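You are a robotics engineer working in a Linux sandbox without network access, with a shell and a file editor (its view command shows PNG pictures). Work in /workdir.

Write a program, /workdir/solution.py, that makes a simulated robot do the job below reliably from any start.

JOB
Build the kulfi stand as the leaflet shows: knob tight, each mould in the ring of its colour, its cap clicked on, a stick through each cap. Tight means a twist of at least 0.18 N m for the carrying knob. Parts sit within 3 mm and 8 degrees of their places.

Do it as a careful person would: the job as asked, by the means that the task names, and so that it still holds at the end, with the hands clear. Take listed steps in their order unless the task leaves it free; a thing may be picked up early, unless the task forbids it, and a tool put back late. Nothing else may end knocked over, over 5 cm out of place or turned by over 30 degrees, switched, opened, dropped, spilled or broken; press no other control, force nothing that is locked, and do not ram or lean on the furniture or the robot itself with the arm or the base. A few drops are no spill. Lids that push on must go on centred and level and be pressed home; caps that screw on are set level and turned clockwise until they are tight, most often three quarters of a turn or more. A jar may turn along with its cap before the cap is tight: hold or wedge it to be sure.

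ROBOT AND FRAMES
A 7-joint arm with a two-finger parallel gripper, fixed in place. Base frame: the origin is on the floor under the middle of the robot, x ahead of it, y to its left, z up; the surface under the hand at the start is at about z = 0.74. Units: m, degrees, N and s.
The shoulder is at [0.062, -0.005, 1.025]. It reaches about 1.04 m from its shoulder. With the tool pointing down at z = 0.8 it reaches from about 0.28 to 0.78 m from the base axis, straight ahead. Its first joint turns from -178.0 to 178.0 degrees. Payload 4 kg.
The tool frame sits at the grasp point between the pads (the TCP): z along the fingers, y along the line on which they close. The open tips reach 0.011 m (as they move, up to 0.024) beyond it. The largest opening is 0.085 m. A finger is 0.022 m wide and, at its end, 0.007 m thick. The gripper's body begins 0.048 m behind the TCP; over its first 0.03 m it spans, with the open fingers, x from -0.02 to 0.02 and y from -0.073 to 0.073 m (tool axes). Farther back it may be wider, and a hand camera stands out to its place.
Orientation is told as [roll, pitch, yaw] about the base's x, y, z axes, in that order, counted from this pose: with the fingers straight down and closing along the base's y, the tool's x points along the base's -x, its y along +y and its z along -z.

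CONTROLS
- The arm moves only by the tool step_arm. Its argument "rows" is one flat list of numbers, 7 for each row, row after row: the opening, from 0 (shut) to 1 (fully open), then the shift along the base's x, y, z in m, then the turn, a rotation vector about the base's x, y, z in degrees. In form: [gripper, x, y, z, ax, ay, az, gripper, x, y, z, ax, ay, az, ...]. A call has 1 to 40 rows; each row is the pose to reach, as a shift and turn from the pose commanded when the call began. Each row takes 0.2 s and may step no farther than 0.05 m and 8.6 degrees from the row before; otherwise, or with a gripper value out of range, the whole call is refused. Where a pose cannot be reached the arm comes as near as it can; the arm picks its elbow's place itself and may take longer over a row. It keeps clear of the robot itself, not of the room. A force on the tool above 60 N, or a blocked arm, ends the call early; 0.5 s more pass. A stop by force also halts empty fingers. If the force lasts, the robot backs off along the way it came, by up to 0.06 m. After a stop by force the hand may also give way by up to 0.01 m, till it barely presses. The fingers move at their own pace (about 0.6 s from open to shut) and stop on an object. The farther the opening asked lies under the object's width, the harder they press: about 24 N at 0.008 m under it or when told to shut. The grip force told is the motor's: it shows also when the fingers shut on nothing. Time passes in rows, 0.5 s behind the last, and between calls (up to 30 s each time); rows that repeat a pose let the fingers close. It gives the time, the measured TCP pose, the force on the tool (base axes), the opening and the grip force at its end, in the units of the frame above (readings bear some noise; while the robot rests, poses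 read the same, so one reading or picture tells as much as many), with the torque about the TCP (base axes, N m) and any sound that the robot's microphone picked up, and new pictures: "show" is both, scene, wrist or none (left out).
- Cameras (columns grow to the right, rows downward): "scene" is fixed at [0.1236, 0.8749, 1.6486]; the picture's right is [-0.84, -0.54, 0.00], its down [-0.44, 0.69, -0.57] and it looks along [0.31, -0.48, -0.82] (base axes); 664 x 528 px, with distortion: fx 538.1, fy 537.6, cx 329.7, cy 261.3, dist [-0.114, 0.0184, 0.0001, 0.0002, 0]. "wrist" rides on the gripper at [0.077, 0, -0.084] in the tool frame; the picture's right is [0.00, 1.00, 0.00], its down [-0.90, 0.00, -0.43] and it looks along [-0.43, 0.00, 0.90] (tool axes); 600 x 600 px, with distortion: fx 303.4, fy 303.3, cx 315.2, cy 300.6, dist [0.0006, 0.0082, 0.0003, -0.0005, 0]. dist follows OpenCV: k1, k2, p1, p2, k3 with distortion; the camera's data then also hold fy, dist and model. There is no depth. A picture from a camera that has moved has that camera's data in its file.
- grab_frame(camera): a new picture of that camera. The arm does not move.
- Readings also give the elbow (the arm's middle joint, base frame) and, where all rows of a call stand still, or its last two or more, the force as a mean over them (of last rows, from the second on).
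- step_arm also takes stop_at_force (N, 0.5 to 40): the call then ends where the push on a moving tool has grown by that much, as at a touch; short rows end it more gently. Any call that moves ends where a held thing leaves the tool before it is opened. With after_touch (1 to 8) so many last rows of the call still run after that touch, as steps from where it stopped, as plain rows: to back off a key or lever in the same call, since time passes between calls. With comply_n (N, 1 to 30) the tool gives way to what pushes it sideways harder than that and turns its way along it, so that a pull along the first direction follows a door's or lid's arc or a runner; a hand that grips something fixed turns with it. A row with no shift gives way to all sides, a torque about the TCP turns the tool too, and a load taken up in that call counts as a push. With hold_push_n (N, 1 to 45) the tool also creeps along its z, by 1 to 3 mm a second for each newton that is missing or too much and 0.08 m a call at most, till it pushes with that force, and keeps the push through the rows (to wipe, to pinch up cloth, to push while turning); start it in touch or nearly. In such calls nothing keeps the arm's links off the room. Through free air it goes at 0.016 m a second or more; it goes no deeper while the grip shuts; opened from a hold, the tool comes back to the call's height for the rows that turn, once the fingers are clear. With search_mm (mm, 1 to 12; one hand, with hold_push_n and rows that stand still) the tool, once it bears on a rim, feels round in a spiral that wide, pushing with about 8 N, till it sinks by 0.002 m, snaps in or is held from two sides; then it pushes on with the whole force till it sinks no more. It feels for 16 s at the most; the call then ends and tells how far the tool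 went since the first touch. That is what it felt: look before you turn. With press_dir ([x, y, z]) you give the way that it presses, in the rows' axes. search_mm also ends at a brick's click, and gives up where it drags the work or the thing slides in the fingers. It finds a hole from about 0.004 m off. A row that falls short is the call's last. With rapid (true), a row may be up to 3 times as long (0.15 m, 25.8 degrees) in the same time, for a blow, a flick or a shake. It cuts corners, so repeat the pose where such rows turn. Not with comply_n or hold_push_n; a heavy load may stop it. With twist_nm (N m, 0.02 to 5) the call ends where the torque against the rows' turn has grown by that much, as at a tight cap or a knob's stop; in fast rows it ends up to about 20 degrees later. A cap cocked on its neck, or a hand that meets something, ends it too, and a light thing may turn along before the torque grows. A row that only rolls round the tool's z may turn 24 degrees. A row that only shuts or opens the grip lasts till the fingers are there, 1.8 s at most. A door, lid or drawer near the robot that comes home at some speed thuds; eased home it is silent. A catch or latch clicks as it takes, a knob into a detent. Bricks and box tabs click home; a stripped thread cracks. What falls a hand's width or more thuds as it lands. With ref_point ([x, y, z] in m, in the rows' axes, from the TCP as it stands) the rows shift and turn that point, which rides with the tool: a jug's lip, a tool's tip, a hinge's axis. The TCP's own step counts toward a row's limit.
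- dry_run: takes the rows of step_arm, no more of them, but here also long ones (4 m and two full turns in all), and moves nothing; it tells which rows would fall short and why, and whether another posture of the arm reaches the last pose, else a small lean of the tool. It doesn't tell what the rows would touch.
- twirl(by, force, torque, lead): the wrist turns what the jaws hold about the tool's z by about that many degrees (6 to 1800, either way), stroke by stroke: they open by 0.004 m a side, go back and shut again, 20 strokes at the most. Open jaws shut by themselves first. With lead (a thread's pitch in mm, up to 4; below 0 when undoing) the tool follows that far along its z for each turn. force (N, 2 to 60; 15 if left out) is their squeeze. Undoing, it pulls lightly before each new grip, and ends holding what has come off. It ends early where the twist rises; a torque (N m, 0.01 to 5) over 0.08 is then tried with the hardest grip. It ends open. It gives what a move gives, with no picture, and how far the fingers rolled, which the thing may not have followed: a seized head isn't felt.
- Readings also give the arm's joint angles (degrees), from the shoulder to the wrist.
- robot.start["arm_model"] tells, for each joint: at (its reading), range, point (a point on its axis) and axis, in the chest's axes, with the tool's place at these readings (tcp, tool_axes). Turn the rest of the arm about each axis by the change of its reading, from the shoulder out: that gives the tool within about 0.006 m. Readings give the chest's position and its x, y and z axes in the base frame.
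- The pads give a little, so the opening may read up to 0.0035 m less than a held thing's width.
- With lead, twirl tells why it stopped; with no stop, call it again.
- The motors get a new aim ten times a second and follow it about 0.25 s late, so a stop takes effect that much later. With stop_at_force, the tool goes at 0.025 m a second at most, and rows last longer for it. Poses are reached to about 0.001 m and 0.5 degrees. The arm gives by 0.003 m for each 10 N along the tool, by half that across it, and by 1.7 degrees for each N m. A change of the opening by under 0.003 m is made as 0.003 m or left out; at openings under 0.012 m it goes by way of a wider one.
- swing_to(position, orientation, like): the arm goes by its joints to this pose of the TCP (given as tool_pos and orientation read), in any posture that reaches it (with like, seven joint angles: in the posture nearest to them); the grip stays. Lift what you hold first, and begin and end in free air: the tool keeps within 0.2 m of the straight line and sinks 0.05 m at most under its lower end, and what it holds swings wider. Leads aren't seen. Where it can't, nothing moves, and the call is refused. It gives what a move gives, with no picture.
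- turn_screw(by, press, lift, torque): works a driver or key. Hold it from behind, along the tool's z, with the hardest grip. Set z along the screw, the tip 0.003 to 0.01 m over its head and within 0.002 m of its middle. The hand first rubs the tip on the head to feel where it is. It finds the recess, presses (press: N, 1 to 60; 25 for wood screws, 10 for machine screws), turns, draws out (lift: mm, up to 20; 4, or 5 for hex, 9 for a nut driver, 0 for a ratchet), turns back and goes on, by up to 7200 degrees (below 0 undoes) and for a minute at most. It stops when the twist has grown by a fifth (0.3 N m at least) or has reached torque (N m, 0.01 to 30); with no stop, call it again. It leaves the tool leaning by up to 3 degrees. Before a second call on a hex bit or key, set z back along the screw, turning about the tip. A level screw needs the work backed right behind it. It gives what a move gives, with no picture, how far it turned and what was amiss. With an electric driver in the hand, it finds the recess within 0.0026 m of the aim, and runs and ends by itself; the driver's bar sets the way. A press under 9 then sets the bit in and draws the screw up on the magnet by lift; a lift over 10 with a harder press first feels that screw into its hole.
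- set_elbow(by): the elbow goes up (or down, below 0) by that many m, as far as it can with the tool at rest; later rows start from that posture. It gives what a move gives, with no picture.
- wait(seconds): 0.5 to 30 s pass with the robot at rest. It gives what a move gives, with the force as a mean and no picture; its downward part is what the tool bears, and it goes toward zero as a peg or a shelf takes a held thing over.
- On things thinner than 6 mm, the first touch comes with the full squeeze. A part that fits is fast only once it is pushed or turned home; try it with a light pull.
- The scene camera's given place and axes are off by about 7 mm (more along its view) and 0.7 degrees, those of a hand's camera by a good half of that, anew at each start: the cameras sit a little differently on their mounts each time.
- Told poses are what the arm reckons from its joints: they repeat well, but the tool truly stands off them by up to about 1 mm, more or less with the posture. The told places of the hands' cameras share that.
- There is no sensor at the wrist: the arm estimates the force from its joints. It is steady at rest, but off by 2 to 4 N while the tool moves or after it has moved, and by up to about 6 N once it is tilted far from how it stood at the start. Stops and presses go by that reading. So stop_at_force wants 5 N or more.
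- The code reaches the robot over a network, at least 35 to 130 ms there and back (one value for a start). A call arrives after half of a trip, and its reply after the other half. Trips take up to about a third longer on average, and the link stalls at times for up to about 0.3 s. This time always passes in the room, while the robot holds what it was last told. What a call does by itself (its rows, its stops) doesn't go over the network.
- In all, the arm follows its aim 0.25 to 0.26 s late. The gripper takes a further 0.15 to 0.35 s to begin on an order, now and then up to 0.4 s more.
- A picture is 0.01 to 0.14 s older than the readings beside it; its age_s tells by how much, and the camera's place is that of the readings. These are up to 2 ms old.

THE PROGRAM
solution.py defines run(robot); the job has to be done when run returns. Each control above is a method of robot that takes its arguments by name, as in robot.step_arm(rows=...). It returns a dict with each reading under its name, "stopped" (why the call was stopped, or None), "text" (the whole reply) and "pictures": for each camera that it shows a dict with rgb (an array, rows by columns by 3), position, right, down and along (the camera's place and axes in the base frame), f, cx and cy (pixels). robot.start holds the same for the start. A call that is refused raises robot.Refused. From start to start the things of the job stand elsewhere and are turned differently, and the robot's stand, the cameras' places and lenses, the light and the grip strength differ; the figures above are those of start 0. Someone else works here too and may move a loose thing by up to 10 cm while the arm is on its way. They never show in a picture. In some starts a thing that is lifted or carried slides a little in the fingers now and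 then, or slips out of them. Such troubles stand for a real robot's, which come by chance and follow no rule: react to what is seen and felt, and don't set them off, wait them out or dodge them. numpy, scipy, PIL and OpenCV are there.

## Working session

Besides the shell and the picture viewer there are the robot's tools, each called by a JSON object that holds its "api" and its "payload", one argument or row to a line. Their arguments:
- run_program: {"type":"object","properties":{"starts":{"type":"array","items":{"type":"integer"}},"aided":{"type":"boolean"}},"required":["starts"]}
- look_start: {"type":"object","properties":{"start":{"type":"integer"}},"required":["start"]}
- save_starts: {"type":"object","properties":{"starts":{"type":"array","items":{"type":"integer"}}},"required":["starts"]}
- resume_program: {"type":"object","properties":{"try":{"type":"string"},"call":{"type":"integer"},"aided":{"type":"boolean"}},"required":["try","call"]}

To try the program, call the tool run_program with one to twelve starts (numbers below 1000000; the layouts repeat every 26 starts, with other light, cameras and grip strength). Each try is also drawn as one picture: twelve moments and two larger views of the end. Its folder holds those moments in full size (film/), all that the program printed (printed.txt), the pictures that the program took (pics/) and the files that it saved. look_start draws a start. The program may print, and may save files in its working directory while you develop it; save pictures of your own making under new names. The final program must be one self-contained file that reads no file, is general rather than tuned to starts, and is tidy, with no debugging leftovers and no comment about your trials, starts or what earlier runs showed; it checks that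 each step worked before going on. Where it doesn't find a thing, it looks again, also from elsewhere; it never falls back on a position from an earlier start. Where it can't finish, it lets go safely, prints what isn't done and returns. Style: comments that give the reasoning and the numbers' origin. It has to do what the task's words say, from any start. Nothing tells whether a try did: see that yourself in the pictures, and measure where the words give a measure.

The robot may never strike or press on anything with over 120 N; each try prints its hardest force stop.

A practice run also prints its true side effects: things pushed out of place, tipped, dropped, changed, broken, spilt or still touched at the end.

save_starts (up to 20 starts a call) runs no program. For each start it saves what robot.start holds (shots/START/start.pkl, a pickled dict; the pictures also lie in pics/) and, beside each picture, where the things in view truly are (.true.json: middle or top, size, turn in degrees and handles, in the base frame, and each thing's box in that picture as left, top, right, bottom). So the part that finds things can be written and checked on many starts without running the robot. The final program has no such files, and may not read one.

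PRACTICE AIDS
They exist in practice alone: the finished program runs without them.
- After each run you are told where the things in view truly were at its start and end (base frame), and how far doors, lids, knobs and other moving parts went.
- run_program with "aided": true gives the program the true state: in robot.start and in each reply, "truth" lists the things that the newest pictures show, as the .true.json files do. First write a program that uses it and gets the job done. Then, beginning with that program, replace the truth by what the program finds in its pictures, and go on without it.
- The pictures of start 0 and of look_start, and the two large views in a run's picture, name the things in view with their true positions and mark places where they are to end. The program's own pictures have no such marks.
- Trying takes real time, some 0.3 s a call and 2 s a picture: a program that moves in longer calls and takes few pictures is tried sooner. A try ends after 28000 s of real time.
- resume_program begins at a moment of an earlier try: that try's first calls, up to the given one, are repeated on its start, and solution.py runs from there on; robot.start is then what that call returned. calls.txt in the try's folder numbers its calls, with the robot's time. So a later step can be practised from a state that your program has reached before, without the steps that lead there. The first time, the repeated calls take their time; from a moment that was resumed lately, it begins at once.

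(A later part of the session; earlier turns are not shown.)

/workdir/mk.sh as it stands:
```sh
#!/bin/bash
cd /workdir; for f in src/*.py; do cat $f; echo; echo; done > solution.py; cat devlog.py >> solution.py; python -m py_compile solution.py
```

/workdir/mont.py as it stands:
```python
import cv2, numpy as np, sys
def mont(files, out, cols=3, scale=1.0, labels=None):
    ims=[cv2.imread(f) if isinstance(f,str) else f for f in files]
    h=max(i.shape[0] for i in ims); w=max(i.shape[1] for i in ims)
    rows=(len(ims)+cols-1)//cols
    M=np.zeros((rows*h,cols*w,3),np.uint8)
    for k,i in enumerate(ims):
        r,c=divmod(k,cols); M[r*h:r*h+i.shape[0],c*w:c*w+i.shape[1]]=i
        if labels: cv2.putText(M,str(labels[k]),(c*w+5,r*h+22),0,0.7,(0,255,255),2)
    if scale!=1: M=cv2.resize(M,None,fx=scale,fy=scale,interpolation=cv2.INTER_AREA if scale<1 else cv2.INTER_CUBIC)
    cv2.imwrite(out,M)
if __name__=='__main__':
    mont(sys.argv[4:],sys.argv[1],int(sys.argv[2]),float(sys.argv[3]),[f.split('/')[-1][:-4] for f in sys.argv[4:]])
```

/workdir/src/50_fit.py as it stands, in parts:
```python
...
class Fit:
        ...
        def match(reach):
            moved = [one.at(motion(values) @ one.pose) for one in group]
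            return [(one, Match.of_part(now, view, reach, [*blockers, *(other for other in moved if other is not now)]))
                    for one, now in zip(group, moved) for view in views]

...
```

```bash
cd /workdir && cat > src/05_head.py <<'EOF'
"""Builds the kulfi stand in the leaflet's order: drip dish, holder plate, spacer, knob, moulds, caps, sticks.

The wrist camera surveys the table and is calibrated on the hand's own outline. Parts are found by fitting models of
their shapes to the edges in several pictures. Then each part is looked at from close by, gripped, measured in the
fingers, lined up over its seat, lowered by feel, fastened and looked at again. A step that fails raises a Setback,
after which the part is searched for anew and its grip is planned afresh.
"""
EOF
cat > fin.py <<'EOF'
"""Builds the final solution.py: src without the log calls."""
import glob,re,sys
files=sorted(glob.glob('src/*.py'))
txt=''
for f in files:
    s=open(f).read().rstrip('\n')+'\n'
    txt+=s+('' if '05_' in f else '\n\n')
lines=[l for l in txt.rstrip('\n').split('\n') if not re.match(r"\s+log\(",l) and 'near.other, far.other' not in l]
open(sys.argv[1] if len(sys.argv)>1 else 'solution.py','w').write('\n'.join(lines)+'\n')
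EOF
python fin.py final.py && python chk.py final.py; awk 'length>125' final.py | wc -l; awk 'length>120' final.py | wc -l; wc final.py; grep -n "log(" final.py; ./mk.sh; python chk.py
```

```text
unused global run
4
29
  2486  16283 128309 final.py
1009:    best = np.argmax(np.log(np.add(rim, 3)).mean(0) + 0.25 * likeness - np.abs(swings) @ [0.01, 0.03])
undefined B in _p 2523
undefined B in log 2544
undefined B in run 2574
unused local v in log 2544
unused local B in _i 2584
attr never read other 943
attr never read other 943
```

{"api": "run_program", "payload": {
  "starts": [109,115,116,118,120,122,123,124,125,126,127,129]
}}

```text
start 109: the program ran to its end; ended at 1940 s after 829 calls; force stops 0; side effects: none; picture: runs/028_start109/film.png
truly, at the start (base frame, m): kulfi stand middle [0.491, -0.477, 0.806], turned -135.0 degrees; drip dish middle [0.683, -0.374, 0.759], turned -135.0 degrees; holder plate middle [0.626, -0.169, 0.767], turned -137.0 degrees; spacer tube middle [0.287, -0.58, 0.771], turned 16.0 degrees; red mould middle [0.341, -0.741, 0.786], turned -135.0 degrees; bamboo stick middle [0.309, -0.511, 0.812], turned -135.0 degrees; yellow mould middle [0.366, -0.462, 0.758], turned 170.0 degrees; bamboo stick middle [0.284, -0.536, 0.812], turned -135.0 degrees; green mould middle [0.397, -0.775, 0.776], turned -13.0 degrees; bamboo stick middle [0.26, -0.561, 0.812], turned -135.0 degrees; blue mould middle [0.41, -0.651, 0.786], turned -83.0 degrees; bamboo stick middle [0.235, -0.585, 0.812], turned -135.0 degrees; carrying knob middle [0.06, -0.728, 0.756], turned 162.0 degrees; red mould cap middle [0.38, -0.582, 0.76], turned -135.0 degrees; yellow mould cap middle [0.196, -0.761, 0.758], turned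 -151.0 degrees; green mould cap middle [0.283, -0.668, 0.76], turned 140.0 degrees
truly, at the end (base frame, m): kulfi stand middle [0.492, -0.478, 0.806], turned -136.0 degrees; drip dish middle [0.492, -0.478, 0.759], turned -136.0 degrees; holder plate middle [0.492, -0.478, 0.807], turned -135.0 degrees; spacer tube middle [0.492, -0.478, 0.838], turned -47.0 degrees; red mould middle [0.491, -0.427, 0.79], turned -124.0 degrees; bamboo stick middle [0.486, -0.533, 0.821], turned -152.0 degrees; yellow mould middle [0.44, -0.478, 0.79], turned 102.0 degrees; bamboo stick middle [0.439, -0.478, 0.821], turned -110.0 degrees; green mould middle [0.494, -0.527, 0.793], turned 14.0 degrees; bamboo stick middle [0.543, -0.478, 0.82], turned 63.0 degrees; blue mould middle [0.543, -0.479, 0.79], turned -28.0 degrees; bamboo stick middle [0.492, -0.428, 0.82], turned -176.0 degrees; carrying knob middle [0.492, -0.478, 0.876], turned -144.0 degrees; red mould cap middle [0.491, -0.427, 0.827], turned -124.0 degrees; yellow mould cap middle [0.44, -0.478, 0.827], turned -136.0 degrees; green mould cap middle [0.484, -0.534, 0.828], turned 104.0 degrees
Not done: stick for the green cap.

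start 115: the program ran to its end; ended at 1208 s after 506 calls; force stops 0; side effects: none; picture: runs/028_start115/film.png
truly, at the start (base frame, m): kulfi stand middle [0.668, 0.367, 0.806], turned -90.0 degrees; drip dish middle [0.757, 0.557, 0.759], turned -90.0 degrees; holder plate middle [0.55, 0.682, 0.767], turned -69.0 degrees; spacer tube middle [0.547, 0.042, 0.771], turned 121.0 degrees; red mould middle [0.762, 0.05, 0.786], turned -93.0 degrees; bamboo stick middle [0.584, 0.2, 0.812], turned -93.0 degrees; yellow mould middle [0.739, 0.197, 0.786], turned 109.0 degrees; bamboo stick middle [0.583, 0.165, 0.812], turned -93.0 degrees; green mould middle [0.793, -0.026, 0.786], turned 177.0 degrees; bamboo stick middle [0.581, 0.13, 0.812], turned -93.0 degrees; blue mould middle [0.765, 0.12, 0.786], turned -93.0 degrees; bamboo stick middle [0.579, 0.095, 0.812], turned -93.0 degrees; carrying knob middle [0.581, -0.032, 0.766], turned -136.0 degrees; red mould cap middle [0.635, 0.22, 0.76], turned 47.0 degrees; yellow mould cap middle [0.688, -0.045, 0.76], turned -100.0 degrees; green mould cap middle [0.681, 0.125, 0.76], turned -93.0 degrees
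truly, at the end (base frame, m): kulfi stand middle [0.667, 0.368, 0.806], turned -90.0 degrees; drip dish middle [0.668, 0.368, 0.759], turned -89.0 degrees; holder plate middle [0.668, 0.368, 0.807], turned -89.0 degrees; spacer tube middle [0.668, 0.368, 0.838], turned 136.0 degrees; red mould middle [0.631, 0.403, 0.79], turned -113.0 degrees; bamboo stick middle [0.704, 0.333, 0.821], turned -66.0 degrees; yellow mould middle [0.632, 0.331, 0.79], turned 113.0 degrees; bamboo stick middle [0.703, 0.404, 0.82], turned -137.0 degrees; bamboo stick middle [0.63, 0.403, 0.821], turned -28.0 degrees; blue mould middle [0.703, 0.404, 0.79], turned -96.0 degrees; bamboo stick middle [0.632, 0.33, 0.821], turned -67.0 degrees; carrying knob middle [0.667, 0.368, 0.876], turned -117.0 degrees; red mould cap middle [0.631, 0.403, 0.827], turned 73.0 degrees; yellow mould cap middle [0.632, 0.331, 0.827], turned -76.0 degrees; green mould cap middle [0.704, 0.333, 0.827], turned -130.0 degrees; blue mould cap middle [0.703, 0.404, 0.827], turned -53.0 degrees
The kulfi stand is built.

start 116: the program ran to its end; ended at 1164 s after 454 calls; force stops 0; side effects: none; picture: runs/028_start116/film.png
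truly, at the start (base frame, m): kulfi stand middle [0.566, 0.263, 0.806], turned 87.0 degrees; drip dish middle [0.705, 0.455, 0.759], turned -90.0 degrees; holder plate middle [0.499, 0.564, 0.766], turned 97.0 degrees; spacer tube middle [0.583, -0.038, 0.771], turned 35.0 degrees; red mould middle [0.717, -0.035, 0.786], turned -85.0 degrees; bamboo stick middle [0.521, 0.089, 0.812], turned -85.0 degrees; yellow mould middle [0.721, 0.135, 0.786], turned -151.0 degrees; bamboo stick middle [0.524, 0.054, 0.812], turned -85.0 degrees; green mould middle [0.799, -0.138, 0.758], turned -88.0 degrees; bamboo stick middle [0.527, 0.019, 0.812], turned -85.0 degrees; blue mould middle [0.711, 0.034, 0.786], turned -85.0 degrees; bamboo stick middle [0.53, -0.016, 0.812], turned -85.0 degrees; carrying knob middle [0.479, -0.063, 0.766], turned -91.0 degrees; red mould cap middle [0.582, 0.088, 0.76], turned 8.0 degrees; yellow mould cap middle [0.669, -0.148, 0.76], turned 160.0 degrees; green mould cap middle [0.65, -0.028, 0.76], turned 112.0 degrees
truly, at the end (base frame, m): kulfi stand middle [0.566, 0.264, 0.806], turned 88.0 degrees; drip dish middle [0.567, 0.264, 0.759], turned 87.0 degrees; holder plate middle [0.567, 0.264, 0.807], turned -92.0 degrees; spacer tube middle [0.567, 0.264, 0.838], turned 85.0 degrees; red mould middle [0.532, 0.302, 0.79], turned -117.0 degrees; bamboo stick middle [0.603, 0.226, 0.82], turned 143.0 degrees; yellow mould middle [0.529, 0.229, 0.79], turned -130.0 degrees; bamboo stick middle [0.533, 0.302, 0.82], turned 158.0 degrees; green mould middle [0.602, 0.227, 0.79], turned 77.0 degrees; bamboo stick middle [0.528, 0.23, 0.82], turned -77.0 degrees; blue mould middle [0.603, 0.298, 0.79], turned -13.0 degrees;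 bamboo stick middle [0.603, 0.298, 0.821], turned 28.0 degrees; carrying knob middle [0.566, 0.264, 0.876], turned -88.0 degrees; red mould cap middle [0.532, 0.302, 0.827], turned -3.0 degrees; yellow mould cap middle [0.529, 0.229, 0.827], turned -139.0 degrees; green mould cap middle [0.602, 0.227, 0.827], turned 99.0 degrees
The kulfi stand is built.

start 118: the program ran to its end; ended at 1176 s after 462 calls; force stops 0; side effects: none; picture: runs/028_start118/film.png
truly, at the start (base frame, m): kulfi stand middle [0.554, -0.398, 0.806], turned -136.0 degrees; drip dish middle [0.758, -0.308, 0.759], turned -135.0 degrees; holder plate middle [0.651, -0.134, 0.766], turned -172.0 degrees; spacer tube middle [0.38, -0.503, 0.771], turned -134.0 degrees; red mould middle [0.387, -0.697, 0.786], turned -151.0 degrees; bamboo stick middle [0.38, -0.441, 0.812], turned -135.0 degrees; yellow mould middle [0.473, -0.538, 0.786], turned -167.0 degrees; bamboo stick middle [0.355, -0.465, 0.812], turned -135.0 degrees; green mould middle [0.401, -0.796, 0.758], turned -148.0 degrees; bamboo stick middle [0.33, -0.49, 0.812], turned -135.0 degrees; blue mould middle [0.461, -0.621, 0.786], turned -135.0 degrees; bamboo stick middle [0.305, -0.515, 0.812], turned -135.0 degrees; carrying knob middle [0.23, -0.643, 0.766], turned 24.0 degrees; red mould cap middle [0.431, -0.465, 0.76], turned 99.0 degrees; yellow mould cap middle [0.286, -0.698, 0.76], turned -75.0 degrees; green mould cap middle [0.401, -0.561, 0.76], turned -135.0 degrees
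truly, at the end (base frame, m): kulfi stand middle [0.554, -0.398, 0.806], turned -136.0 degrees; drip dish middle [0.554, -0.398, 0.759], turned -47.0 degrees; holder plate middle [0.554, -0.397, 0.807], turned -137.0 degrees; spacer tube middle [0.554, -0.398, 0.838], turned -101.0 degrees; red mould middle [0.556, -0.346, 0.79], turned -149.0 degrees; bamboo stick middle [0.552, -0.449, 0.821], turned -86.0 degrees; yellow mould middle [0.503, -0.396, 0.79], turned -140.0 degrees; bamboo stick middle [0.556, -0.346, 0.821], turned 169.0 degrees; green mould middle [0.552, -0.449, 0.79], turned -40.0 degrees; bamboo stick middle [0.605, -0.399, 0.82], turned -21.0 degrees; blue mould middle [0.605, -0.399, 0.79], turned -82.0 degrees; bamboo stick middle [0.503, -0.395, 0.821], turned -52.0 degrees; carrying knob middle [0.554, -0.398, 0.876], turned 58.0 degrees; red mould cap middle [0.556, -0.346, 0.827], turned 54.0 degrees; yellow mould cap middle [0.503, -0.396, 0.827], turned -16.0 degrees; green mould cap middle [0.552, -0.449, 0.827], turned -139.0 degrees
The kulfi stand is built.

start 120: the program ran to its end; ended at 1279 s after 542 calls; force stops 0; side effects: none; picture: runs/028_start120/film.png
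truly, at the start (base frame, m): kulfi stand middle [0.608, 0.323, 0.806], turned 177.0 degrees; drip dish middle [0.705, 0.505, 0.759], turned -90.0 degrees; holder plate middle [0.52, 0.539, 0.767], turned -81.0 degrees; spacer tube middle [0.494, 0.131, 0.771], turned 144.0 degrees; red mould middle [0.728, 0.128, 0.786], turned -164.0 degrees; bamboo stick middle [0.53, 0.157, 0.812], turned -90.0 degrees; yellow mould middle [0.755, 0.238, 0.758], turned -2.0 degrees; bamboo stick middle [0.53, 0.122, 0.812], turned -90.0 degrees; green mould middle [0.786, -0.082, 0.776], turned -130.0 degrees; bamboo stick middle [0.53, 0.087, 0.812], turned -90.0 degrees; blue mould middle [0.572, 0.099, 0.786], turned -1.0 degrees; bamboo stick middle [0.53, 0.052, 0.812], turned -90.0 degrees; carrying knob middle [0.488, -0.169, 0.756], turned -33.0 degrees; red mould cap middle [0.602, 0.194, 0.76], turned 131.0 degrees; yellow mould cap middle [0.765, 0.04, 0.757], turned 28.0 degrees; green mould cap middle [0.63, 0.087, 0.76], turned -90.0 degrees
truly, at the end (base frame, m): kulfi stand middle [0.606, 0.324, 0.806], turned 166.0 degrees; drip dish middle [0.606, 0.324, 0.759], turned -14.0 degrees; holder plate middle [0.606, 0.324, 0.807], turned -103.0 degrees; spacer tube middle [0.606, 0.324, 0.838], turned 152.0 degrees; red mould middle [0.579, 0.367, 0.79], turned -72.0 degrees; bamboo stick middle [0.649, 0.351, 0.821], turned -143.0 degrees; yellow mould middle [0.562, 0.297, 0.79], turned -61.0 degrees; bamboo stick middle [0.562, 0.297, 0.82], turned -67.0 degrees; green mould middle [0.634, 0.281, 0.79], turned -35.0 degrees; bamboo stick middle [0.58, 0.367, 0.82], turned 137.0 degrees; blue mould middle [0.649, 0.351, 0.79], turned 36.0 degrees; bamboo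 stick middle [0.633, 0.281, 0.821], turned 126.0 degrees; carrying knob middle [0.606, 0.324, 0.876], turned -98.0 degrees; red mould cap middle [0.579, 0.367, 0.827], turned 167.0 degrees; yellow mould cap middle [0.562, 0.297, 0.827], turned 30.0 degrees; green mould cap middle [0.634, 0.281, 0.827], turned -144.0 degrees
The kulfi stand is built.

start 122: the program did not end by itself; ended at 225 s after 80 calls; force stops 0; side effects: none; picture: runs/028_start122/film.png
truly, at the start (base frame, m): kulfi stand middle [0.565, 0.268, 0.806], turned 176.0 degrees; drip dish middle [0.705, 0.463, 0.759], turned -90.0 degrees; holder plate middle [0.501, 0.568, 0.767], turned -86.0 degrees; spacer tube middle [0.498, 0.084, 0.771], turned 150.0 degrees; red mould middle [0.715, -0.033, 0.786], turned -90.0 degrees; bamboo stick middle [0.53, 0.107, 0.812], turned -90.0 degrees; yellow mould middle [0.715, 0.107, 0.786], turned -90.0 degrees; bamboo stick middle [0.53, 0.072, 0.812], turned -90.0 degrees; green mould middle [0.807, -0.098, 0.758], turned 93.0 degrees; bamboo stick middle [0.53, 0.037, 0.812], turned -90.0 degrees; blue mould middle [0.715, 0.037, 0.786], turned -90.0 degrees; bamboo stick middle [0.53, 0.002, 0.812], turned -90.0 degrees; carrying knob middle [0.487, -0.021, 0.766], turned 20.0 degrees; red mould cap middle [0.63, 0.107, 0.76], turned -90.0 degrees; yellow mould cap middle [0.784, -0.017, 0.75], turned 95.0 degrees; green mould cap middle [0.593, -0.003, 0.76], turned 68.0 degrees
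truly, at the end (base frame, m): kulfi stand middle [0.565, 0.268, 0.806], turned 176.0 degrees; drip dish middle [0.565, 0.269, 0.759], turned -3.0 degrees; holder plate middle [0.565, 0.269, 0.807], turned -93.0 degrees; spacer tube middle [0.565, 0.269, 0.838], turned 173.0 degrees; bamboo stick middle [0.53, 0.107, 0.812], turned -90.0 degrees; yellow mould middle [0.715, 0.107, 0.786], turned -90.0 degrees; bamboo stick middle [0.53, 0.072, 0.812], turned -90.0 degrees; bamboo stick middle [0.53, 0.037, 0.812], turned -90.0 degrees; bamboo stick middle [0.53, 0.002, 0.812], turned -90.0 degrees; carrying knob middle [0.487, -0.021, 0.766], turned 20.0 degrees; red mould cap middle [0.63, 0.107, 0.76], turned -90.0 degrees; green mould cap middle [0.593, -0.003, 0.76], turned 68.0 degrees; blue mould cap middle [0.636, -0.077, 0.76], turned -168.0 degrees; plate board middle [0.619, 0.499, 0.749], turned -90.0 degrees; mould board middle [0.615, 0.002, 0.759], turned -90.0 degrees; kulfi leaflet middle [0.879, 0.266, 0.873], turned -91.0 degrees

start 123: the program ran to its end; ended at 1249 s after 493 calls; force stops 0; side effects: none; picture: runs/028_start123/film.png
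truly, at the start (base frame, m): kulfi stand middle [0.583, 0.304, 0.806], turned -96.0 degrees; drip dish middle [0.707, 0.515, 0.759], turned -91.0 degrees; holder plate middle [0.509, 0.614, 0.767], turned -24.0 degrees; spacer tube middle [0.498, 0.063, 0.771], turned 49.0 degrees; red mould middle [0.715, 0.017, 0.786], turned -90.0 degrees; bamboo stick middle [0.53, 0.157, 0.812], turned -90.0 degrees; yellow mould middle [0.715, 0.157, 0.786], turned -90.0 degrees; bamboo stick middle [0.53, 0.122, 0.812], turned -90.0 degrees; green mould middle [0.802, -0.022, 0.776], turned 112.0 degrees; bamboo stick middle [0.53, 0.087, 0.812], turned -90.0 degrees; blue mould middle [0.715, 0.087, 0.786], turned -90.0 degrees; bamboo stick middle [0.53, 0.052, 0.812], turned -90.0 degrees; carrying knob middle [0.548, -0.171, 0.756], turned 151.0 degrees; red mould cap middle [0.579, 0.161, 0.76], turned 42.0 degrees; yellow mould cap middle [0.671, -0.085, 0.76], turned -5.0 degrees; green mould cap middle [0.63, 0.087, 0.76], turned -90.0 degrees
truly, at the end (base frame, m): kulfi stand middle [0.582, 0.304, 0.806], turned -97.0 degrees; drip dish middle [0.583, 0.304, 0.759], turned -7.0 degrees; holder plate middle [0.583, 0.304, 0.807], turned -96.0 degrees; spacer tube middle [0.583, 0.304, 0.838], turned 63.0 degrees; red mould middle [0.551, 0.344, 0.79], turned -125.0 degrees; bamboo stick middle [0.622, 0.335, 0.821], turned -136.0 degrees; yellow mould middle [0.543, 0.272, 0.79], turned -78.0 degrees; bamboo stick middle [0.551, 0.343, 0.82], turned 134.0 degrees; green mould middle [0.615, 0.264, 0.79], turned -144.0 degrees; bamboo stick middle [0.542, 0.272, 0.821], turned -101.0 degrees; blue mould middle [0.622, 0.335, 0.79], turned -91.0 degrees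; bamboo stick middle [0.615, 0.265, 0.821], turned 134.0 degrees; carrying knob middle [0.582, 0.304, 0.876], turned 16.0 degrees; red mould cap middle [0.551, 0.344, 0.827], turned 136.0 degrees; yellow mould cap middle [0.543, 0.272, 0.827], turned 77.0 degrees; green mould cap middle [0.615, 0.264, 0.827], turned -128.0 degrees
The kulfi stand is built.

start 124: the program ran to its end; ended at 1097 s after 437 calls; force stops 0; side effects: none; picture: runs/028_start124/film.png
truly, at the start (base frame, m): kulfi stand middle [0.362, -0.567, 0.806], turned -175.0 degrees; drip dish middle [0.556, -0.651, 0.759], turned 179.0 degrees; holder plate middle [0.568, -0.466, 0.767], turned -11.0 degrees; spacer tube middle [0.057, -0.48, 0.771], turned -180.0 degrees; red mould middle [0.01, -0.627, 0.786], turned 54.0 degrees; bamboo stick middle [0.207, -0.48, 0.812], turned 180.0 degrees; yellow mould middle [0.207, -0.665, 0.786], turned -180.0 degrees; bamboo stick middle [0.172, -0.48, 0.812], turned -180.0 degrees; green mould middle [-0.024, -0.748, 0.776], turned 92.0 degrees; bamboo stick middle [0.137, -0.48, 0.812], turned 180.0 degrees; blue mould middle [0.137, -0.665, 0.786], turned -180.0 degrees; bamboo stick middle [0.102, -0.48, 0.812], turned -180.0 degrees; carrying knob middle [0.199, -0.435, 0.766], turned 56.0 degrees; red mould cap middle [0.227, -0.599, 0.76], turned 107.0 degrees; yellow mould cap middle [0.07, -0.725, 0.755], turned -84.0 degrees; green mould cap middle [0.137, -0.58, 0.76], turned 180.0 degrees
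truly, at the end (base frame, m): kulfi stand middle [0.362, -0.567, 0.806], turned -176.0 degrees; drip dish middle [0.363, -0.567, 0.759], turned -85.0 degrees; holder plate middle [0.362, -0.567, 0.807], turned -175.0 degrees; spacer tube middle [0.362, -0.566, 0.838], turned -130.0 degrees; red mould middle [0.395, -0.529, 0.79], turned 28.0 degrees; bamboo stick middle [0.401, -0.6, 0.82], turned 134.0 degrees; yellow mould middle [0.323, -0.533, 0.79], turned -160.0 degrees; bamboo stick middle [0.395, -0.529, 0.821], turned 55.0 degrees; green mould middle [0.329, -0.606, 0.79], turned -155.0 degrees; bamboo stick middle [0.322, -0.533, 0.821], turned -111.0 degrees; blue mould middle [0.401, -0.601, 0.79], turned 171.0 degrees; bamboo stick middle [0.328, -0.606, 0.82], turned 54.0 degrees; carrying knob middle [0.362, -0.567, 0.876], turned 73.0 degrees; red mould cap middle [0.395, -0.529, 0.827], turned 41.0 degrees; yellow mould cap middle [0.323, -0.533, 0.827], turned -40.0 degrees; green mould cap middle [0.329, -0.606, 0.827], turned 143.0 degrees
The kulfi stand is built.

start 125: the program did not end by itself; ended at 373 s after 153 calls; force stops 0; side effects: none; picture: runs/028_start125/film.png
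truly, at the start (base frame, m): kulfi stand middle [0.354, -0.565, 0.806], turned 174.0 degrees; drip dish middle [0.556, -0.649, 0.759], turned -179.0 degrees; holder plate middle [0.66, -0.447, 0.766], turned 108.0 degrees; spacer tube middle [0.191, -0.53, 0.771], turned -44.0 degrees; red mould middle [0.067, -0.665, 0.786], turned 180.0 degrees; bamboo stick middle [0.207, -0.48, 0.812], turned 180.0 degrees; yellow mould middle [0.059, -0.503, 0.786], turned -20.0 degrees; bamboo stick middle [0.172, -0.48, 0.812], turned -180.0 degrees; green mould middle [0.043, -0.732, 0.776], turned -90.0 degrees; bamboo stick middle [0.137, -0.48, 0.812], turned 180.0 degrees; blue mould middle [0.137, -0.665, 0.786], turned 180.0 degrees; bamboo stick middle [0.102, -0.48, 0.812], turned -180.0 degrees; carrying knob middle [0.166, -0.338, 0.756], turned 27.0 degrees; red mould cap middle [0.207, -0.58, 0.76], turned 180.0 degrees; yellow mould cap middle [-0.018, -0.591, 0.76], turned 102.0 degrees; green mould cap middle [0.137, -0.58, 0.76], turned 180.0 degrees
truly, at the end (base frame, m): kulfi stand middle [0.354, -0.565, 0.806], turned 174.0 degrees; drip dish middle [0.355, -0.565, 0.759], turned -95.0 degrees; holder plate middle [0.355, -0.565, 0.807], turned 175.0 degrees; spacer tube middle [0.355, -0.565, 0.838], turned -29.0 degrees; red mould middle [0.067, -0.665, 0.786], turned 180.0 degrees; bamboo stick middle [0.207, -0.48, 0.812], turned 180.0 degrees; yellow mould middle [0.059, -0.503, 0.786], turned -20.0 degrees; bamboo stick middle [0.172, -0.48, 0.812], turned -180.0 degrees; green mould middle [0.043, -0.732, 0.776], turned -90.0 degrees; bamboo stick middle [0.137, -0.48, 0.812], turned 180.0 degrees; blue mould middle [0.137, -0.665, 0.786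], turned 180.0 degrees; bamboo stick middle [0.102, -0.48, 0.812], turned -180.0 degrees; carrying knob middle [0.528, -0.328, 0.756], turned 151.0 degrees; red mould cap middle [0.207, -0.58, 0.76], turned 180.0 degrees; yellow mould cap middle [-0.018, -0.591, 0.76], turned 102.0 degrees; green mould cap middle [0.137, -0.58, 0.76], turned 180.0 degrees

start 126: the program ran to its end; ended at 1103 s after 430 calls; force stops 0; side effects: none; picture: runs/028_start126/film.png
truly, at the start (base frame, m): kulfi stand middle [0.73, 0.157, 0.806], turned -88.0 degrees; drip dish middle [0.755, 0.355, 0.759], turned -90.0 degrees; holder plate middle [0.545, 0.418, 0.767], turned 119.0 degrees; spacer tube middle [0.63, -0.155, 0.771], turned -58.0 degrees; red mould middle [0.737, -0.144, 0.786], turned 89.0 degrees; bamboo stick middle [0.58, 0.007, 0.812], turned -90.0 degrees; yellow mould middle [0.765, 0.007, 0.786], turned -90.0 degrees; bamboo stick middle [0.58, -0.028, 0.812], turned -90.0 degrees; green mould middle [0.819, -0.211, 0.776], turned -97.0 degrees; bamboo stick middle [0.58, -0.063, 0.812], turned -90.0 degrees; blue mould middle [0.765, -0.063, 0.786], turned -90.0 degrees; bamboo stick middle [0.58, -0.098, 0.812], turned -90.0 degrees; carrying knob middle [0.528, -0.219, 0.766], turned -164.0 degrees; red mould cap middle [0.68, 0.007, 0.76], turned -90.0 degrees; yellow mould cap middle [0.713, -0.248, 0.759], turned 179.0 degrees; green mould cap middle [0.68, -0.063, 0.76], turned -90.0 degrees
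truly, at the end (base frame, m): kulfi stand middle [0.73, 0.157, 0.806], turned -88.0 degrees; drip dish middle [0.731, 0.157, 0.759], turned 2.0 degrees; holder plate middle [0.731, 0.156, 0.807], turned -88.0 degrees; spacer tube middle [0.731, 0.157, 0.838], turned 29.0 degrees; red mould middle [0.695, 0.191, 0.79], turned 77.0 degrees; bamboo stick middle [0.766, 0.194, 0.82], turned 28.0 degrees; yellow mould middle [0.696, 0.119, 0.79], turned -60.0 degrees; bamboo stick middle [0.769, 0.121, 0.82], turned -43.0 degrees; green mould middle [0.768, 0.122, 0.79], turned -1.0 degrees; bamboo stick middle [0.696, 0.119, 0.82], turned -7.0 degrees; blue mould middle [0.766, 0.194, 0.79], turned -1.0 degrees; bamboo stick middle [0.694, 0.191, 0.82], turned -39.0 degrees; carrying knob middle [0.73, 0.157, 0.876], turned -88.0 degrees; red mould cap middle [0.695, 0.191, 0.827], turned -108.0 degrees; yellow mould cap middle [0.696, 0.119, 0.827], turned -90.0 degrees; green mould cap middle [0.768, 0.122, 0.827], turned -108.0 degrees
The kulfi stand is built.

start 127: the program ran to its end; ended at 1280 s after 550 calls; force stops 0; side effects: none; picture: runs/028_start127/film.png
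truly, at the start (base frame, m): kulfi stand middle [0.667, 0.211, 0.806], turned -91.0 degrees; drip dish middle [0.705, 0.405, 0.759], turned -90.0 degrees; holder plate middle [0.491, 0.455, 0.767], turned -50.0 degrees; spacer tube middle [0.504, -0.051, 0.771], turned 84.0 degrees; red mould middle [0.677, -0.123, 0.786], turned 132.0 degrees; bamboo stick middle [0.53, 0.057, 0.812], turned -90.0 degrees; yellow mould middle [0.741, 0.089, 0.786], turned -169.0 degrees; bamboo stick middle [0.53, 0.022, 0.812], turned -90.0 degrees; green mould middle [0.792, -0.182, 0.758], turned 123.0 degrees; bamboo stick middle [0.53, -0.013, 0.812], turned -90.0 degrees; blue mould middle [0.715, -0.013, 0.786], turned -90.0 degrees; bamboo stick middle [0.53, -0.048, 0.812], turned -90.0 degrees; carrying knob middle [0.412, -0.003, 0.756], turned -83.0 degrees; red mould cap middle [0.604, 0.062, 0.76], turned 107.0 degrees; yellow mould cap middle [0.782, -0.056, 0.75], turned 125.0 degrees; green mould cap middle [0.63, -0.013, 0.76], turned -90.0 degrees
truly, at the end (base frame, m): kulfi stand middle [0.667, 0.214, 0.806], turned -95.0 degrees; drip dish middle [0.668, 0.214, 0.759], turned -96.0 degrees; holder plate middle [0.668, 0.214, 0.807], turned -95.0 degrees; spacer tube middle [0.667, 0.214, 0.838], turned 99.0 degrees; red mould middle [0.635, 0.253, 0.79], turned 112.0 degrees; bamboo stick middle [0.628, 0.182, 0.821], turned -41.0 degrees; yellow mould middle [0.629, 0.182, 0.79], turned -135.0 degrees; bamboo stick middle [0.707, 0.247, 0.821], turned -132.0 degrees; green mould middle [0.7, 0.175, 0.79], turned -89.0 degrees; bamboo stick middle [0.7, 0.175, 0.82], turned -60.0 degrees; blue mould middle [0.708, 0.247, 0.79], turned -47.0 degrees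; bamboo stick middle [0.634, 0.253, 0.821], turned -150.0 degrees; carrying knob middle [0.667, 0.214, 0.876], turned -85.0 degrees; red mould cap middle [0.635, 0.253, 0.827], turned 95.0 degrees; yellow mould cap middle [0.629, 0.182, 0.827], turned 137.0 degrees; green mould cap middle [0.7, 0.175, 0.827], turned -105.0 degrees
The kulfi stand is built.

start 129: the program ran to its end; ended at 1326 s after 556 calls; force stops 0; side effects: none; picture: runs/028_start129/film.png
truly, at the start (base frame, m): kulfi stand middle [0.694, 0.113, 0.806], turned -87.0 degrees; drip dish middle [0.743, 0.306, 0.759], turned -90.0 degrees; holder plate middle [0.529, 0.455, 0.765], turned -153.0 degrees; spacer tube middle [0.613, -0.166, 0.771], turned -102.0 degrees; red mould middle [0.765, -0.183, 0.786], turned -90.0 degrees; bamboo stick middle [0.58, -0.043, 0.812], turned -90.0 degrees; yellow mould middle [0.678, -0.225, 0.786], turned -157.0 degrees; bamboo stick middle [0.58, -0.078, 0.812], turned -90.0 degrees; green mould middle [0.69, -0.329, 0.758], turned 177.0 degrees; bamboo stick middle [0.58, -0.113, 0.812], turned -90.0 degrees; blue mould middle [0.765, -0.113, 0.786], turned -90.0 degrees; bamboo stick middle [0.58, -0.148, 0.812], turned -90.0 degrees; carrying knob middle [0.453, -0.043, 0.756], turned 146.0 degrees; red mould cap middle [0.68, -0.043, 0.76], turned -90.0 degrees; yellow mould cap middle [0.829, -0.248, 0.755], turned -85.0 degrees; green mould cap middle [0.68, -0.113, 0.76], turned -90.0 degrees
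truly, at the end (base frame, m): kulfi stand middle [0.694, 0.112, 0.806], turned -88.0 degrees; drip dish middle [0.695, 0.112, 0.759], turned 92.0 degrees; holder plate middle [0.694, 0.112, 0.807], turned -88.0 degrees; spacer tube middle [0.695, 0.112, 0.838], turned 4.0 degrees; red mould middle [0.657, 0.147, 0.79], turned -94.0 degrees; bamboo stick middle [0.731, 0.078, 0.821], turned -52.0 degrees; yellow mould middle [0.66, 0.075, 0.79], turned -101.0 degrees; bamboo stick middle [0.659, 0.075, 0.82], turned -8.0 degrees; green mould middle [0.732, 0.078, 0.79], turned -8.0 degrees; bamboo stick middle [0.728, 0.148, 0.82], turned 42.0 degrees; blue mould middle [0.729, 0.149, 0.79], turned -5.0 degrees; bamboo stick middle [0.657, 0.147, 0.821], turned -143.0 degrees; carrying knob middle [0.694, 0.112, 0.876], turned -5.0 degrees; red mould cap middle [0.657, 0.147, 0.827], turned -98.0 degrees; yellow mould cap middle [0.66, 0.075, 0.827], turned 12.0 degrees; green mould cap middle [0.732, 0.078, 0.827], turned -90.0 degrees
The kulfi stand is built.
```

```bash
cd /workdir; for s in 122 125; do ls runs/028_start$s; cat runs/028_start$s/printed.txt | tail -5; tail -8 runs/028_start$s/log.txt | cut -c1-200; tail -3 runs/028_start$s/calls.txt | cut -c1-200; done; free -m; nproc; grep END runs/028_*/log.txt
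```

```text
calls.txt
film
film.png
log.txt
pics
printed.txt
solution.py
 209.3    stand pic 23 [-0.2  0.1  0.3  0.   0.  -0. ] sup 0.80/0.80 seen 1.1 
 211.9    held pic 24 [ 0.1  0.2  0.1  0.6 -0.2  0. ] sup 0.63/0.65 seen 0.4 
 211.9    stand pic 24 [-0.   0.1  0.5  0.   0.   0. ] sup 0.82/0.82 seen 2.0 
 215.3    lowered 45.4 [-0.3  -0.26 45.08] F [ 0.7 -1.   0.7]
 221.1    call 77 stopped in row 26: FORCE
 221.1    lowered -5.0 [-0.3  -0.36  0.48] F [-0.2 -0.3  1. ]
 225.1    stand pic 25 [ 0.3  0.2  0.1  0.   0.  -0. ] sup 0.84/0.84 seen 1.7 
 225.1    placed pic 25 [ 0.   0.1 -0.   0.   0.   0. ] sup 0.71/0.72 seen 0.9  0.1
78 222.4 s step_arm
79 224.3 s step_arm
80 225.1 s step_arm
calls.txt
film
film.png
log.txt
pics
printed.txt
solution.py
 345.4    close pic 43 [1.5 0.  0.2 0.  0.  0. ] sup 0.71/0.70 seen 1.0  0.99
 347.4    close pic 44 [ 0.1 -0.   0.6  0.   0.   0. ] sup 0.73/0.73 seen 2.0  0.99
 349.8    at grasp [-0.41  0.41 -0.02] F [0.7 1.2 0.8]
 351.3    closed 33.5 36.8 F [0.7 1.1 0.7]
 357.1    call 141 heard: thud|stopped in row 5: the held thing left the tool
 357.1    aim off 253.32 32.11 F [ 0.9  1.7 -1.2]
 357.1    SETBACK the arm stopped short (stopped in row 5: the held thing left the tool; the commanded pose is now the measured one) F [ 0.9  1.7 -1.2]
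 360.9    around knob F [ 1.   1.8 -2.2]
151 370.7 s step_arm
152 372.5 s step_arm
153 373.2 s step_arm
               total        used        free      shared  buff/cache   available
Mem:            3984         342        3632          13         234        3642
Swap:              0           0           0
2
runs/028_start109/log.txt:1940.1 END calls 829 pics 190 cpu 316
runs/028_start115/log.txt:1207.6 END calls 506 pics 100 cpu 152
runs/028_start116/log.txt:1164.2 END calls 454 pics 97 cpu 161
runs/028_start118/log.txt:1175.9 END calls 462 pics 100 cpu 163
runs/028_start120/log.txt:1278.8 END calls 542 pics 97 cpu 150
runs/028_start123/log.txt:1248.7 END calls 493 pics 100 cpu 162
runs/028_start124/log.txt:1097.3 END calls 437 pics 94 cpu 148
runs/028_start126/log.txt:1103.2 END calls 430 pics 94 cpu 149
runs/028_start127/log.txt:1280.3 END calls 550 pics 100 cpu 165
runs/028_start129/log.txt:1325.6 END calls 556 pics 100 cpu 162
```

```bash
cd /workdir && python sm.py 028 14
```

```text
# 109 tw -.04 .19 -.04 .33 .29 .36 .27 27 2184 press 18 18 20 26 1940.1 END calls 829 pics 190 cpu 316
    228.5 REST knob
    984.1 REST yellow cap
    [st blue cap] 1205.6 SETBACK the stick for the blue cap has slid in the fingers
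    [st blue cap] 1266.3 SETBACK something has been moved
    [st blue cap] 1266.3 around stick for the blue cap
    [st blue cap] 1304.1 SETBACK there was no way to grip the stick for the blue cap
    [st blue cap] 1304.1 around stick for the blue cap
    [st blue cap] 1406.0 SETBACK there was no way to grip the stick for the blue cap
    [st blue cap] 1406.0 around stick for the blue cap
    [st blue cap] 1443.0 SETBACK there was no way to grip the stick for the blue cap
    [st blue cap] 1443.0 around stick for the blue cap
    [st blue cap] 1483.0 SETBACK there was no way to grip the stick for the blue cap
    [st blue cap] 1483.0 around stick for the blue cap
    [st blue cap] 1521.6 SETBACK there was no way to grip the stick for the blue cap
# 115 tw .02 .04 .03 .35 .35 .4 .51 19 2192 press 23 24 15 28 1207.6 END calls 506 pics 100 cpu 152
    [red cap] 884.1 SETBACK the red cap is not in the fingers
    [red cap] 888.2 around red cap
# 116 tw .02 .02 -.01 .38 .42 .61 .39 15 2192 press 23 15 15 16 1164.2 END calls 454 pics 97 cpu 161
    557.2 REST green mould
# 118 tw .03 .04 .05 .29 .45 .65 .59 14 2184 press 19 23 18 24 1175.9 END calls 462 pics 100 cpu 163
    [drip dish] 126.0 SETBACK the drip dish has slid in the fingers
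    [drip dish] 152.5 searched [-1.08 -0.71 0. ] 0.39
    [holder plate] 202.3 searched [-1.46 0.64 -0. ] -0.39
    563.2 REST green mould
# 120 tw .05 -.02 -.01 .26 .29 .28 .49 27 2200 press 16 23 17 24 1278.8 END calls 542 pics 97 cpu 150
    230.0 REST knob
# 122 tw  0 [] press  
# 123 tw .01 .04 .1 .18 .36 .52 .42 19 2192 press 22 29 18 18 1248.7 END calls 493 pics 100 cpu 162
    234.6 REST knob
    268.5 REST knob
# 124 tw .04 .04 .01 .29 .45 .15 .47 14 2184 press 18 21 23 25 1097.3 END calls 437 pics 94 cpu 148
# 125 tw  0 [] press  
    273.9 REST knob
    303.9 REST knob
    [knob] 357.1 call 141 heard: thud|stopped in row 5: the held thing left the tool
    [knob] 357.1 SETBACK the arm stopped short (stopped in row 5: the held thing left the tool; the commanded pose is now the measured one)
    [knob] 360.9 around knob
# 126 tw .01 -.06 .07 .22 .21 .36 .31 12 2184 press 23 17 18 18 1103.2 END calls 430 pics 94 cpu 149
# 127 tw -.14 -.07 .01 .39 .39 .4 .38 24 2192 press 27 22 26 18 1280.3 END calls 550 pics 100 cpu 165
    235.5 REST knob
    692.3 REST green mould
# 129 tw .07 .01 .03 .45 .49 .69 .45 26 2192 press 13 18 22 16 1325.6 END calls 556 pics 100 cpu 162
    240.5 REST knob
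    1027.5 REST yellow cap
```

```bash
cd /workdir && cat rv.py | cut -c1-240; cat dev.py | head -20 | cut -c1-200; cat ed.py; sed -n '/== stick for the blue cap/,$p' runs/028_start109/log.txt | grep -v "^.\{7\}find\|around" | cut -c1-150 | head -60
```

```text
from dev import *
from t2 import overlay
class Run:
    def __init__(s,name):
        s.dir=sorted(glob.glob(f'/workdir/runs/{name}' if '_' in name else f'/workdir/runs/*_start{name}'))[-1]; s.d=d=pickle.load(open(s.dir+'/dev.pkl','rb')); s.m=Mount(); s.m.__dict__.update(d['mount']); s.K=Kinematics(d['start']); s.V={
    def meta(s,n): return [v for v in s.d['views'] if v['n']==n][0]
    def view(s,n):
        if n not in s.V:
            v=s.meta(n); s.V[n]=View(v|dict(rgb=cv2.imread(sorted(glob.glob(s.dir+'/pics/*_wrist.png'),key=lambda f:int(f.split('/')[-1].split('_')[0]))[n-1-max(w['n'] for w in s.d['views'] if w['n']<1000)])[...,::-1]),s.m,v['width'])
        return s.V[n]
    def scene(s,n):
        v=s.meta(n); S=Scene()
        for p,T in zip(S.parts,v['poses']): p.pose=T
        S.built=[p for nm in v['built'] for p in S.parts if p.name==nm]; S.holders=[Part('holder',HOLDER).at(T) for T in v['holders']]
        g=s.d['ground']
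        if g: G=Ground.__new__(Ground); G.__dict__.update(g); G.region=Region(g['region']['frame'],g['region']['half']); S.ground=G
        S.area=Region(s.d['area']['frame'],s.d['area']['half']); S.by={p.name:p for p in S.parts}; return S
    def draw(s,n,size=600,centre=None,half=None,kinds=None,dots=True):
        v=s.view(n); by={p.name:p for p in parts_of_the_job()}; sn=[x for x in s.d['snaps'] if x[1]==n and (kinds is None or x[0] in kinds)]
        if half is None: c,h=np.array([300,300.]),300
        else:
            c3=apply(sn[-1][3],by[sn[-1][2]].shape.middle if centre is None else np.array(centre)*MM); c=v.project(c3); h=half*MM*v.focal[0]/norm(c3-v.eye)
        k=size/2/h; M=np.array([[k,0,size/2-k*c[0]],[0,k,size/2-k*c[1]]]); im=cv2.warpAffine(v.rgb[...,::-1].copy(),M,(size,size),flags=cv2.INTER_CUBIC)
        im=cv2.convertScaleAbs(im,alpha=235/max(np.percentile(im,97),30))
        for j,(kind,_,name,T) in enumerate(sn if dots else []):
            p,a=by[name].shape.edges(apply(inverse(T),v.eye))
            for q in v.project(apply(T,p))*k+M[:,2]:
                if np.isfinite(q).all() and abs(q).max()<9999: cv2.circle(im,(int(q[0]*16),int(q[1]*16)),16,(255,0,255) if kind=='held' else (0,255,0),-1,cv2.LINE_AA,4)
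        cv2.putText(im,str(n),(5,20),0,.6,(0,255,255),2); return im
if __name__=='__main__':
    R=Run(sys.argv[1]); ns=sys.argv[2:]; mont([R.draw(int(n),600 if len(ns)<3 else 480) for n in ns],'v/a.png',min(3,len(ns)))
import glob,pickle,time,sys
for _f in sorted(glob.glob('/workdir/src/*.py')): exec(compile(open(_f).read(),_f,'exec'))
from mont import mont
np.set_printoptions(precision=3,suppress=True,linewidth=200)
def load(run):
    d=pickle.load(open(f'/workdir/runs/{run}/data.pkl','rb')); m=Mount(); V=[]
    for s in d['shots']:
        v=View(s,m,s['width']); m.note(s['tool'],v.told); v.tag=s['tag']; v.s=s; V.append(v)
    return d,m,V
RUNS=['007_start18','007_start19']+['008_start%d'%i for i in (0,3,4,5,8,11,14,16,20,22,23,25)]
STAT=[]
NAMES={'kulfi stand':'stand','carrying knob':'knob','bamboo stick':'stick 1'}
def myname(n): return NAMES.get(n,n.replace('mould cap','cap'))
def log(*a):
    if a[0]=='find': STAT.append(a[1:])
    else: print(*a)
def sub(f,a,b):
    f='/workdir/src/'+[n for n in __import__('os').listdir('/workdir/src') if n.startswith(str(f))][0] if isinstance(f,int) else f
    s=open(f).read(); assert s.count(a)==1,(f,s.count(a),a); open(f,'w').write(s.replace(a,b))
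def between(f,a,b,new):
    f='/workdir/src/'+[n for n in __import__('os').listdir('/workdir/src') if n.startswith(str(f))][0] if isinstance(f,int) else f
    s=open(f).read(); i=s.index(a); j=s.index(b,i+1) if b else len(s); open(f,'w').write(s[:i]+new+s[j:])
1171.9 == stick for the blue cap final cost 0.7 slant 4 w 5/19 tcp [ -1.   0. 121.] call 494
1179.9    close pic 82 [ 0.2 -0.6 -0.  -0.5 -0.6  0. ] sup 0.56/0.59 seen 0.7  0.98
1182.5    close pic 83 [-0.1 -0.1  0.4  0.2  0.3  0. ] sup 0.62/0.63 seen 1.4  0.99
1185.7    at grasp [ 0.01  0.39 -0.26] F [-0.1 -1.1  2.3]
1187.3    closed 5.5 26.6 F [-0.1 -1.2  0.3]
1202.3    held pic 84 [0. 0. 0. 0. 0. 0.] sup 0.82/0.82 seen 0.6 
1202.3    stand pic 84 [-0.1  0.4  0.3  0.   0.  -0.1] sup 0.61/0.61 seen 5.7 
1202.3    carrier pic 84 [-0.1 -0.1  0.  -0.2 -0.1  0. ] sup 0.46/0.47 seen 1.6 
1205.6    held pic 85 [0. 0. 0. 0. 0. 0.] sup 0.01/0.01 seen 0.2 
1205.6    SETBACK the stick for the blue cap has slid in the fingers F [ 0.1 -1.4  0.2]
1207.8    held pic 86 [0. 0. 0. 0. 0. 0.] sup 0.01/0.01 seen 0.2 
1216.7    held pic 87 [0. 0. 0. 0. 0. 0.] sup 0.07/0.07 seen 0.2 
1216.7    stand pic 87 [ 0.3 -0.2  0.3  0.   0.   0.3] sup 0.56/0.56 seen 8.2 
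1216.7    carrier pic 87 [-0.8 -0.2  0.  -0.2  0.6  0. ] sup 0.40/0.44 seen 2.0 
1220.2    held pic 88 [0. 0. 0. 0. 0. 0.] sup 0.06/0.06 seen 0.2 
1220.2    stand pic 88 [ 0.2  0.1  0.6  0.   0.  -0.1] sup 0.55/0.55 seen 14.8 
1220.2    carrier pic 88 [0.1 0.8 0.1 1.1 0.  0. ] sup 0.34/0.40 seen 2.6 
1226.3    call 515 stopped in row 21: FORCE
1226.3    lowered -5.0 [-0.43 -0.12 37.45] F [ 0.9 -0.7 -1.1]
1228.1    call 516 stopped in row 5: FORCE
1228.1    lowered -5.0 [ 2.77  2.08 34.85] F [ 0.  -1.4 -0.8]
1230.7    held pic 89 [0. 0. 0. 0. 0. 0.] sup 0.14/0.14 seen 0.2 
1230.7    stand pic 89 [ 0.1 -0.1  0.3  0.   0.   0. ] sup 0.56/0.56 seen 6.7 
1230.7    carrier pic 89 [ 0.5  0.5 -0.   0.1  0.5  0. ] sup 0.50/0.37 seen 0.7 
1236.8    call 519 stopped in row 22: FORCE
1236.8    lowered -5.0 [ 0.37  0.32 30.96] F [-0.3 -1.1 -1.2]
1238.7    call 520 stopped in row 6: FORCE
1238.7    lowered -5.0 [ 3.17  2.32 23.36] F [1.3 0.1 0.3]
1241.7    held pic 90 [0. 0. 0. 0. 0. 0.] sup 0.11/0.11 seen 0.2 
1241.7    stand pic 90 [ 0.1 -0.2  0.5  0.   0.  -0. ] sup 0.53/0.53 seen 6.8 
1241.7    carrier pic 90 [ 0.   0.1 -0.  -0.   0.1  0. ] sup 0.45/0.35 seen 0.8 
1250.2    lowered -5.0 [-0.54 -0.78 -4.42] F [ 0.9 -0.4  0.8]
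1255.5    stand pic 91 [-0.   0.2  0.7  0.   0.  -0.1] sup 0.68/0.68 seen 5.2 
1255.5    placed pic 91 [ 0.7  0.7  1.3  6.3 -5.   0. ] sup 0.86/0.22 seen 0.5  2.0
1255.5 == stick for the blue cap final cost 1.1 slant 4 w 5/19 tcp [ -1.   0. 134.] call 527
1266.3    close pic 92 [ 8.4  5.1 -0.   3.5  5.4  0. ] sup 0.53/0.30 seen 0.5  0.0
1266.3    SETBACK something has been moved F [ 0.5 -0.9  1.7]
1280.5    grounded stick for the blue cap 2.06 F [-1.5 -0.7  0.9]
1280.5 == stick for the blue cap final cost inf  call 539
1293.5    close pic 97 [-0.8  0.8 -0.8  0.   0.  -0.1] sup 0.83/0.85 seen 1.0  0.98
1296.2    close pic 98 [-0.2  0.1 -0.   0.   0.   0.2] sup 0.80/0.80 seen 1.9  0.94
1299.1    call 544 stopped in row 7: FORCE
1299.1    at grasp [ 0.06 -0.87  0.27] F [ 0.7 -0.5  3.5]
1302.2    z 26.5 F [0.6 0.1 5.6] T [ 0.3   0.04 -0.08] w 0.0 drawn [-18.27  -8.13   0.  ] [0.17 0.53 3.34]
1304.1    call 547 stopped in row 2: the held thing left the tool
1304.1    SETBACK there was no way to grip the stick for the blue cap F [ 0.5 -0.1  0.9]
1320.9    grounded stick for the blue cap 2.52 F [-2.2 -2.2  1.6]
1320.9 == stick for the yellow cap final cost 0.4 slant 0 w 5/19 tcp [  0.   0. 120.] call 557
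1332.0    close pic 103 [-0.5 -0.5 -0.  -0.4 -0.1  0. ] sup 0.85/0.86 seen 0.7  0.98
1334.6    close pic 104 [ 0.1 -0.   0.3 -0.1 -0.1  0. ] sup 0.88/0.85 seen 1.4  0.99
1337.8    at grasp [ 0.09 -0.02  0.12] F [ 0.5 -0.1  1.1]
1339.3    closed 5.5 26.6 F [ 0.5 -0.1  1.3]
1347.2    held pic 105 [0. 0. 0. 0. 0. 0.] sup 0.88/0.88 seen 0.6 
1347.2    stand pic 105 [-0.5  0.2  0.6  0.   0.   0. ] sup 0.51/0.51 seen 7.6 
1347.2    carrier pic 105 [-0.4 -0.   0.  -0.1 -0.1  0. ] sup 0.49/0.50 seen 1.3 
1350.4    held pic 106 [0. 0. 0. 0. 0. 0.] sup 0.81/0.81 seen 0.6 
1350.4    stand pic 106 [-0.1 -0.   0.3  0.   0.  -0. ] sup 0.58/0.58 seen 13.1 
1350.4    carrier pic 106 [-0.1 -0.1  0.1 -0.2  0.3  0. ] sup 0.61/0.61 seen 2.1 
1359.5    call 571 stopped in row 34: FORCE
1359.5    lowered -5.0 [ 0.76 -0.83  1.02] F [-0.5 -0.4  1.8]
```

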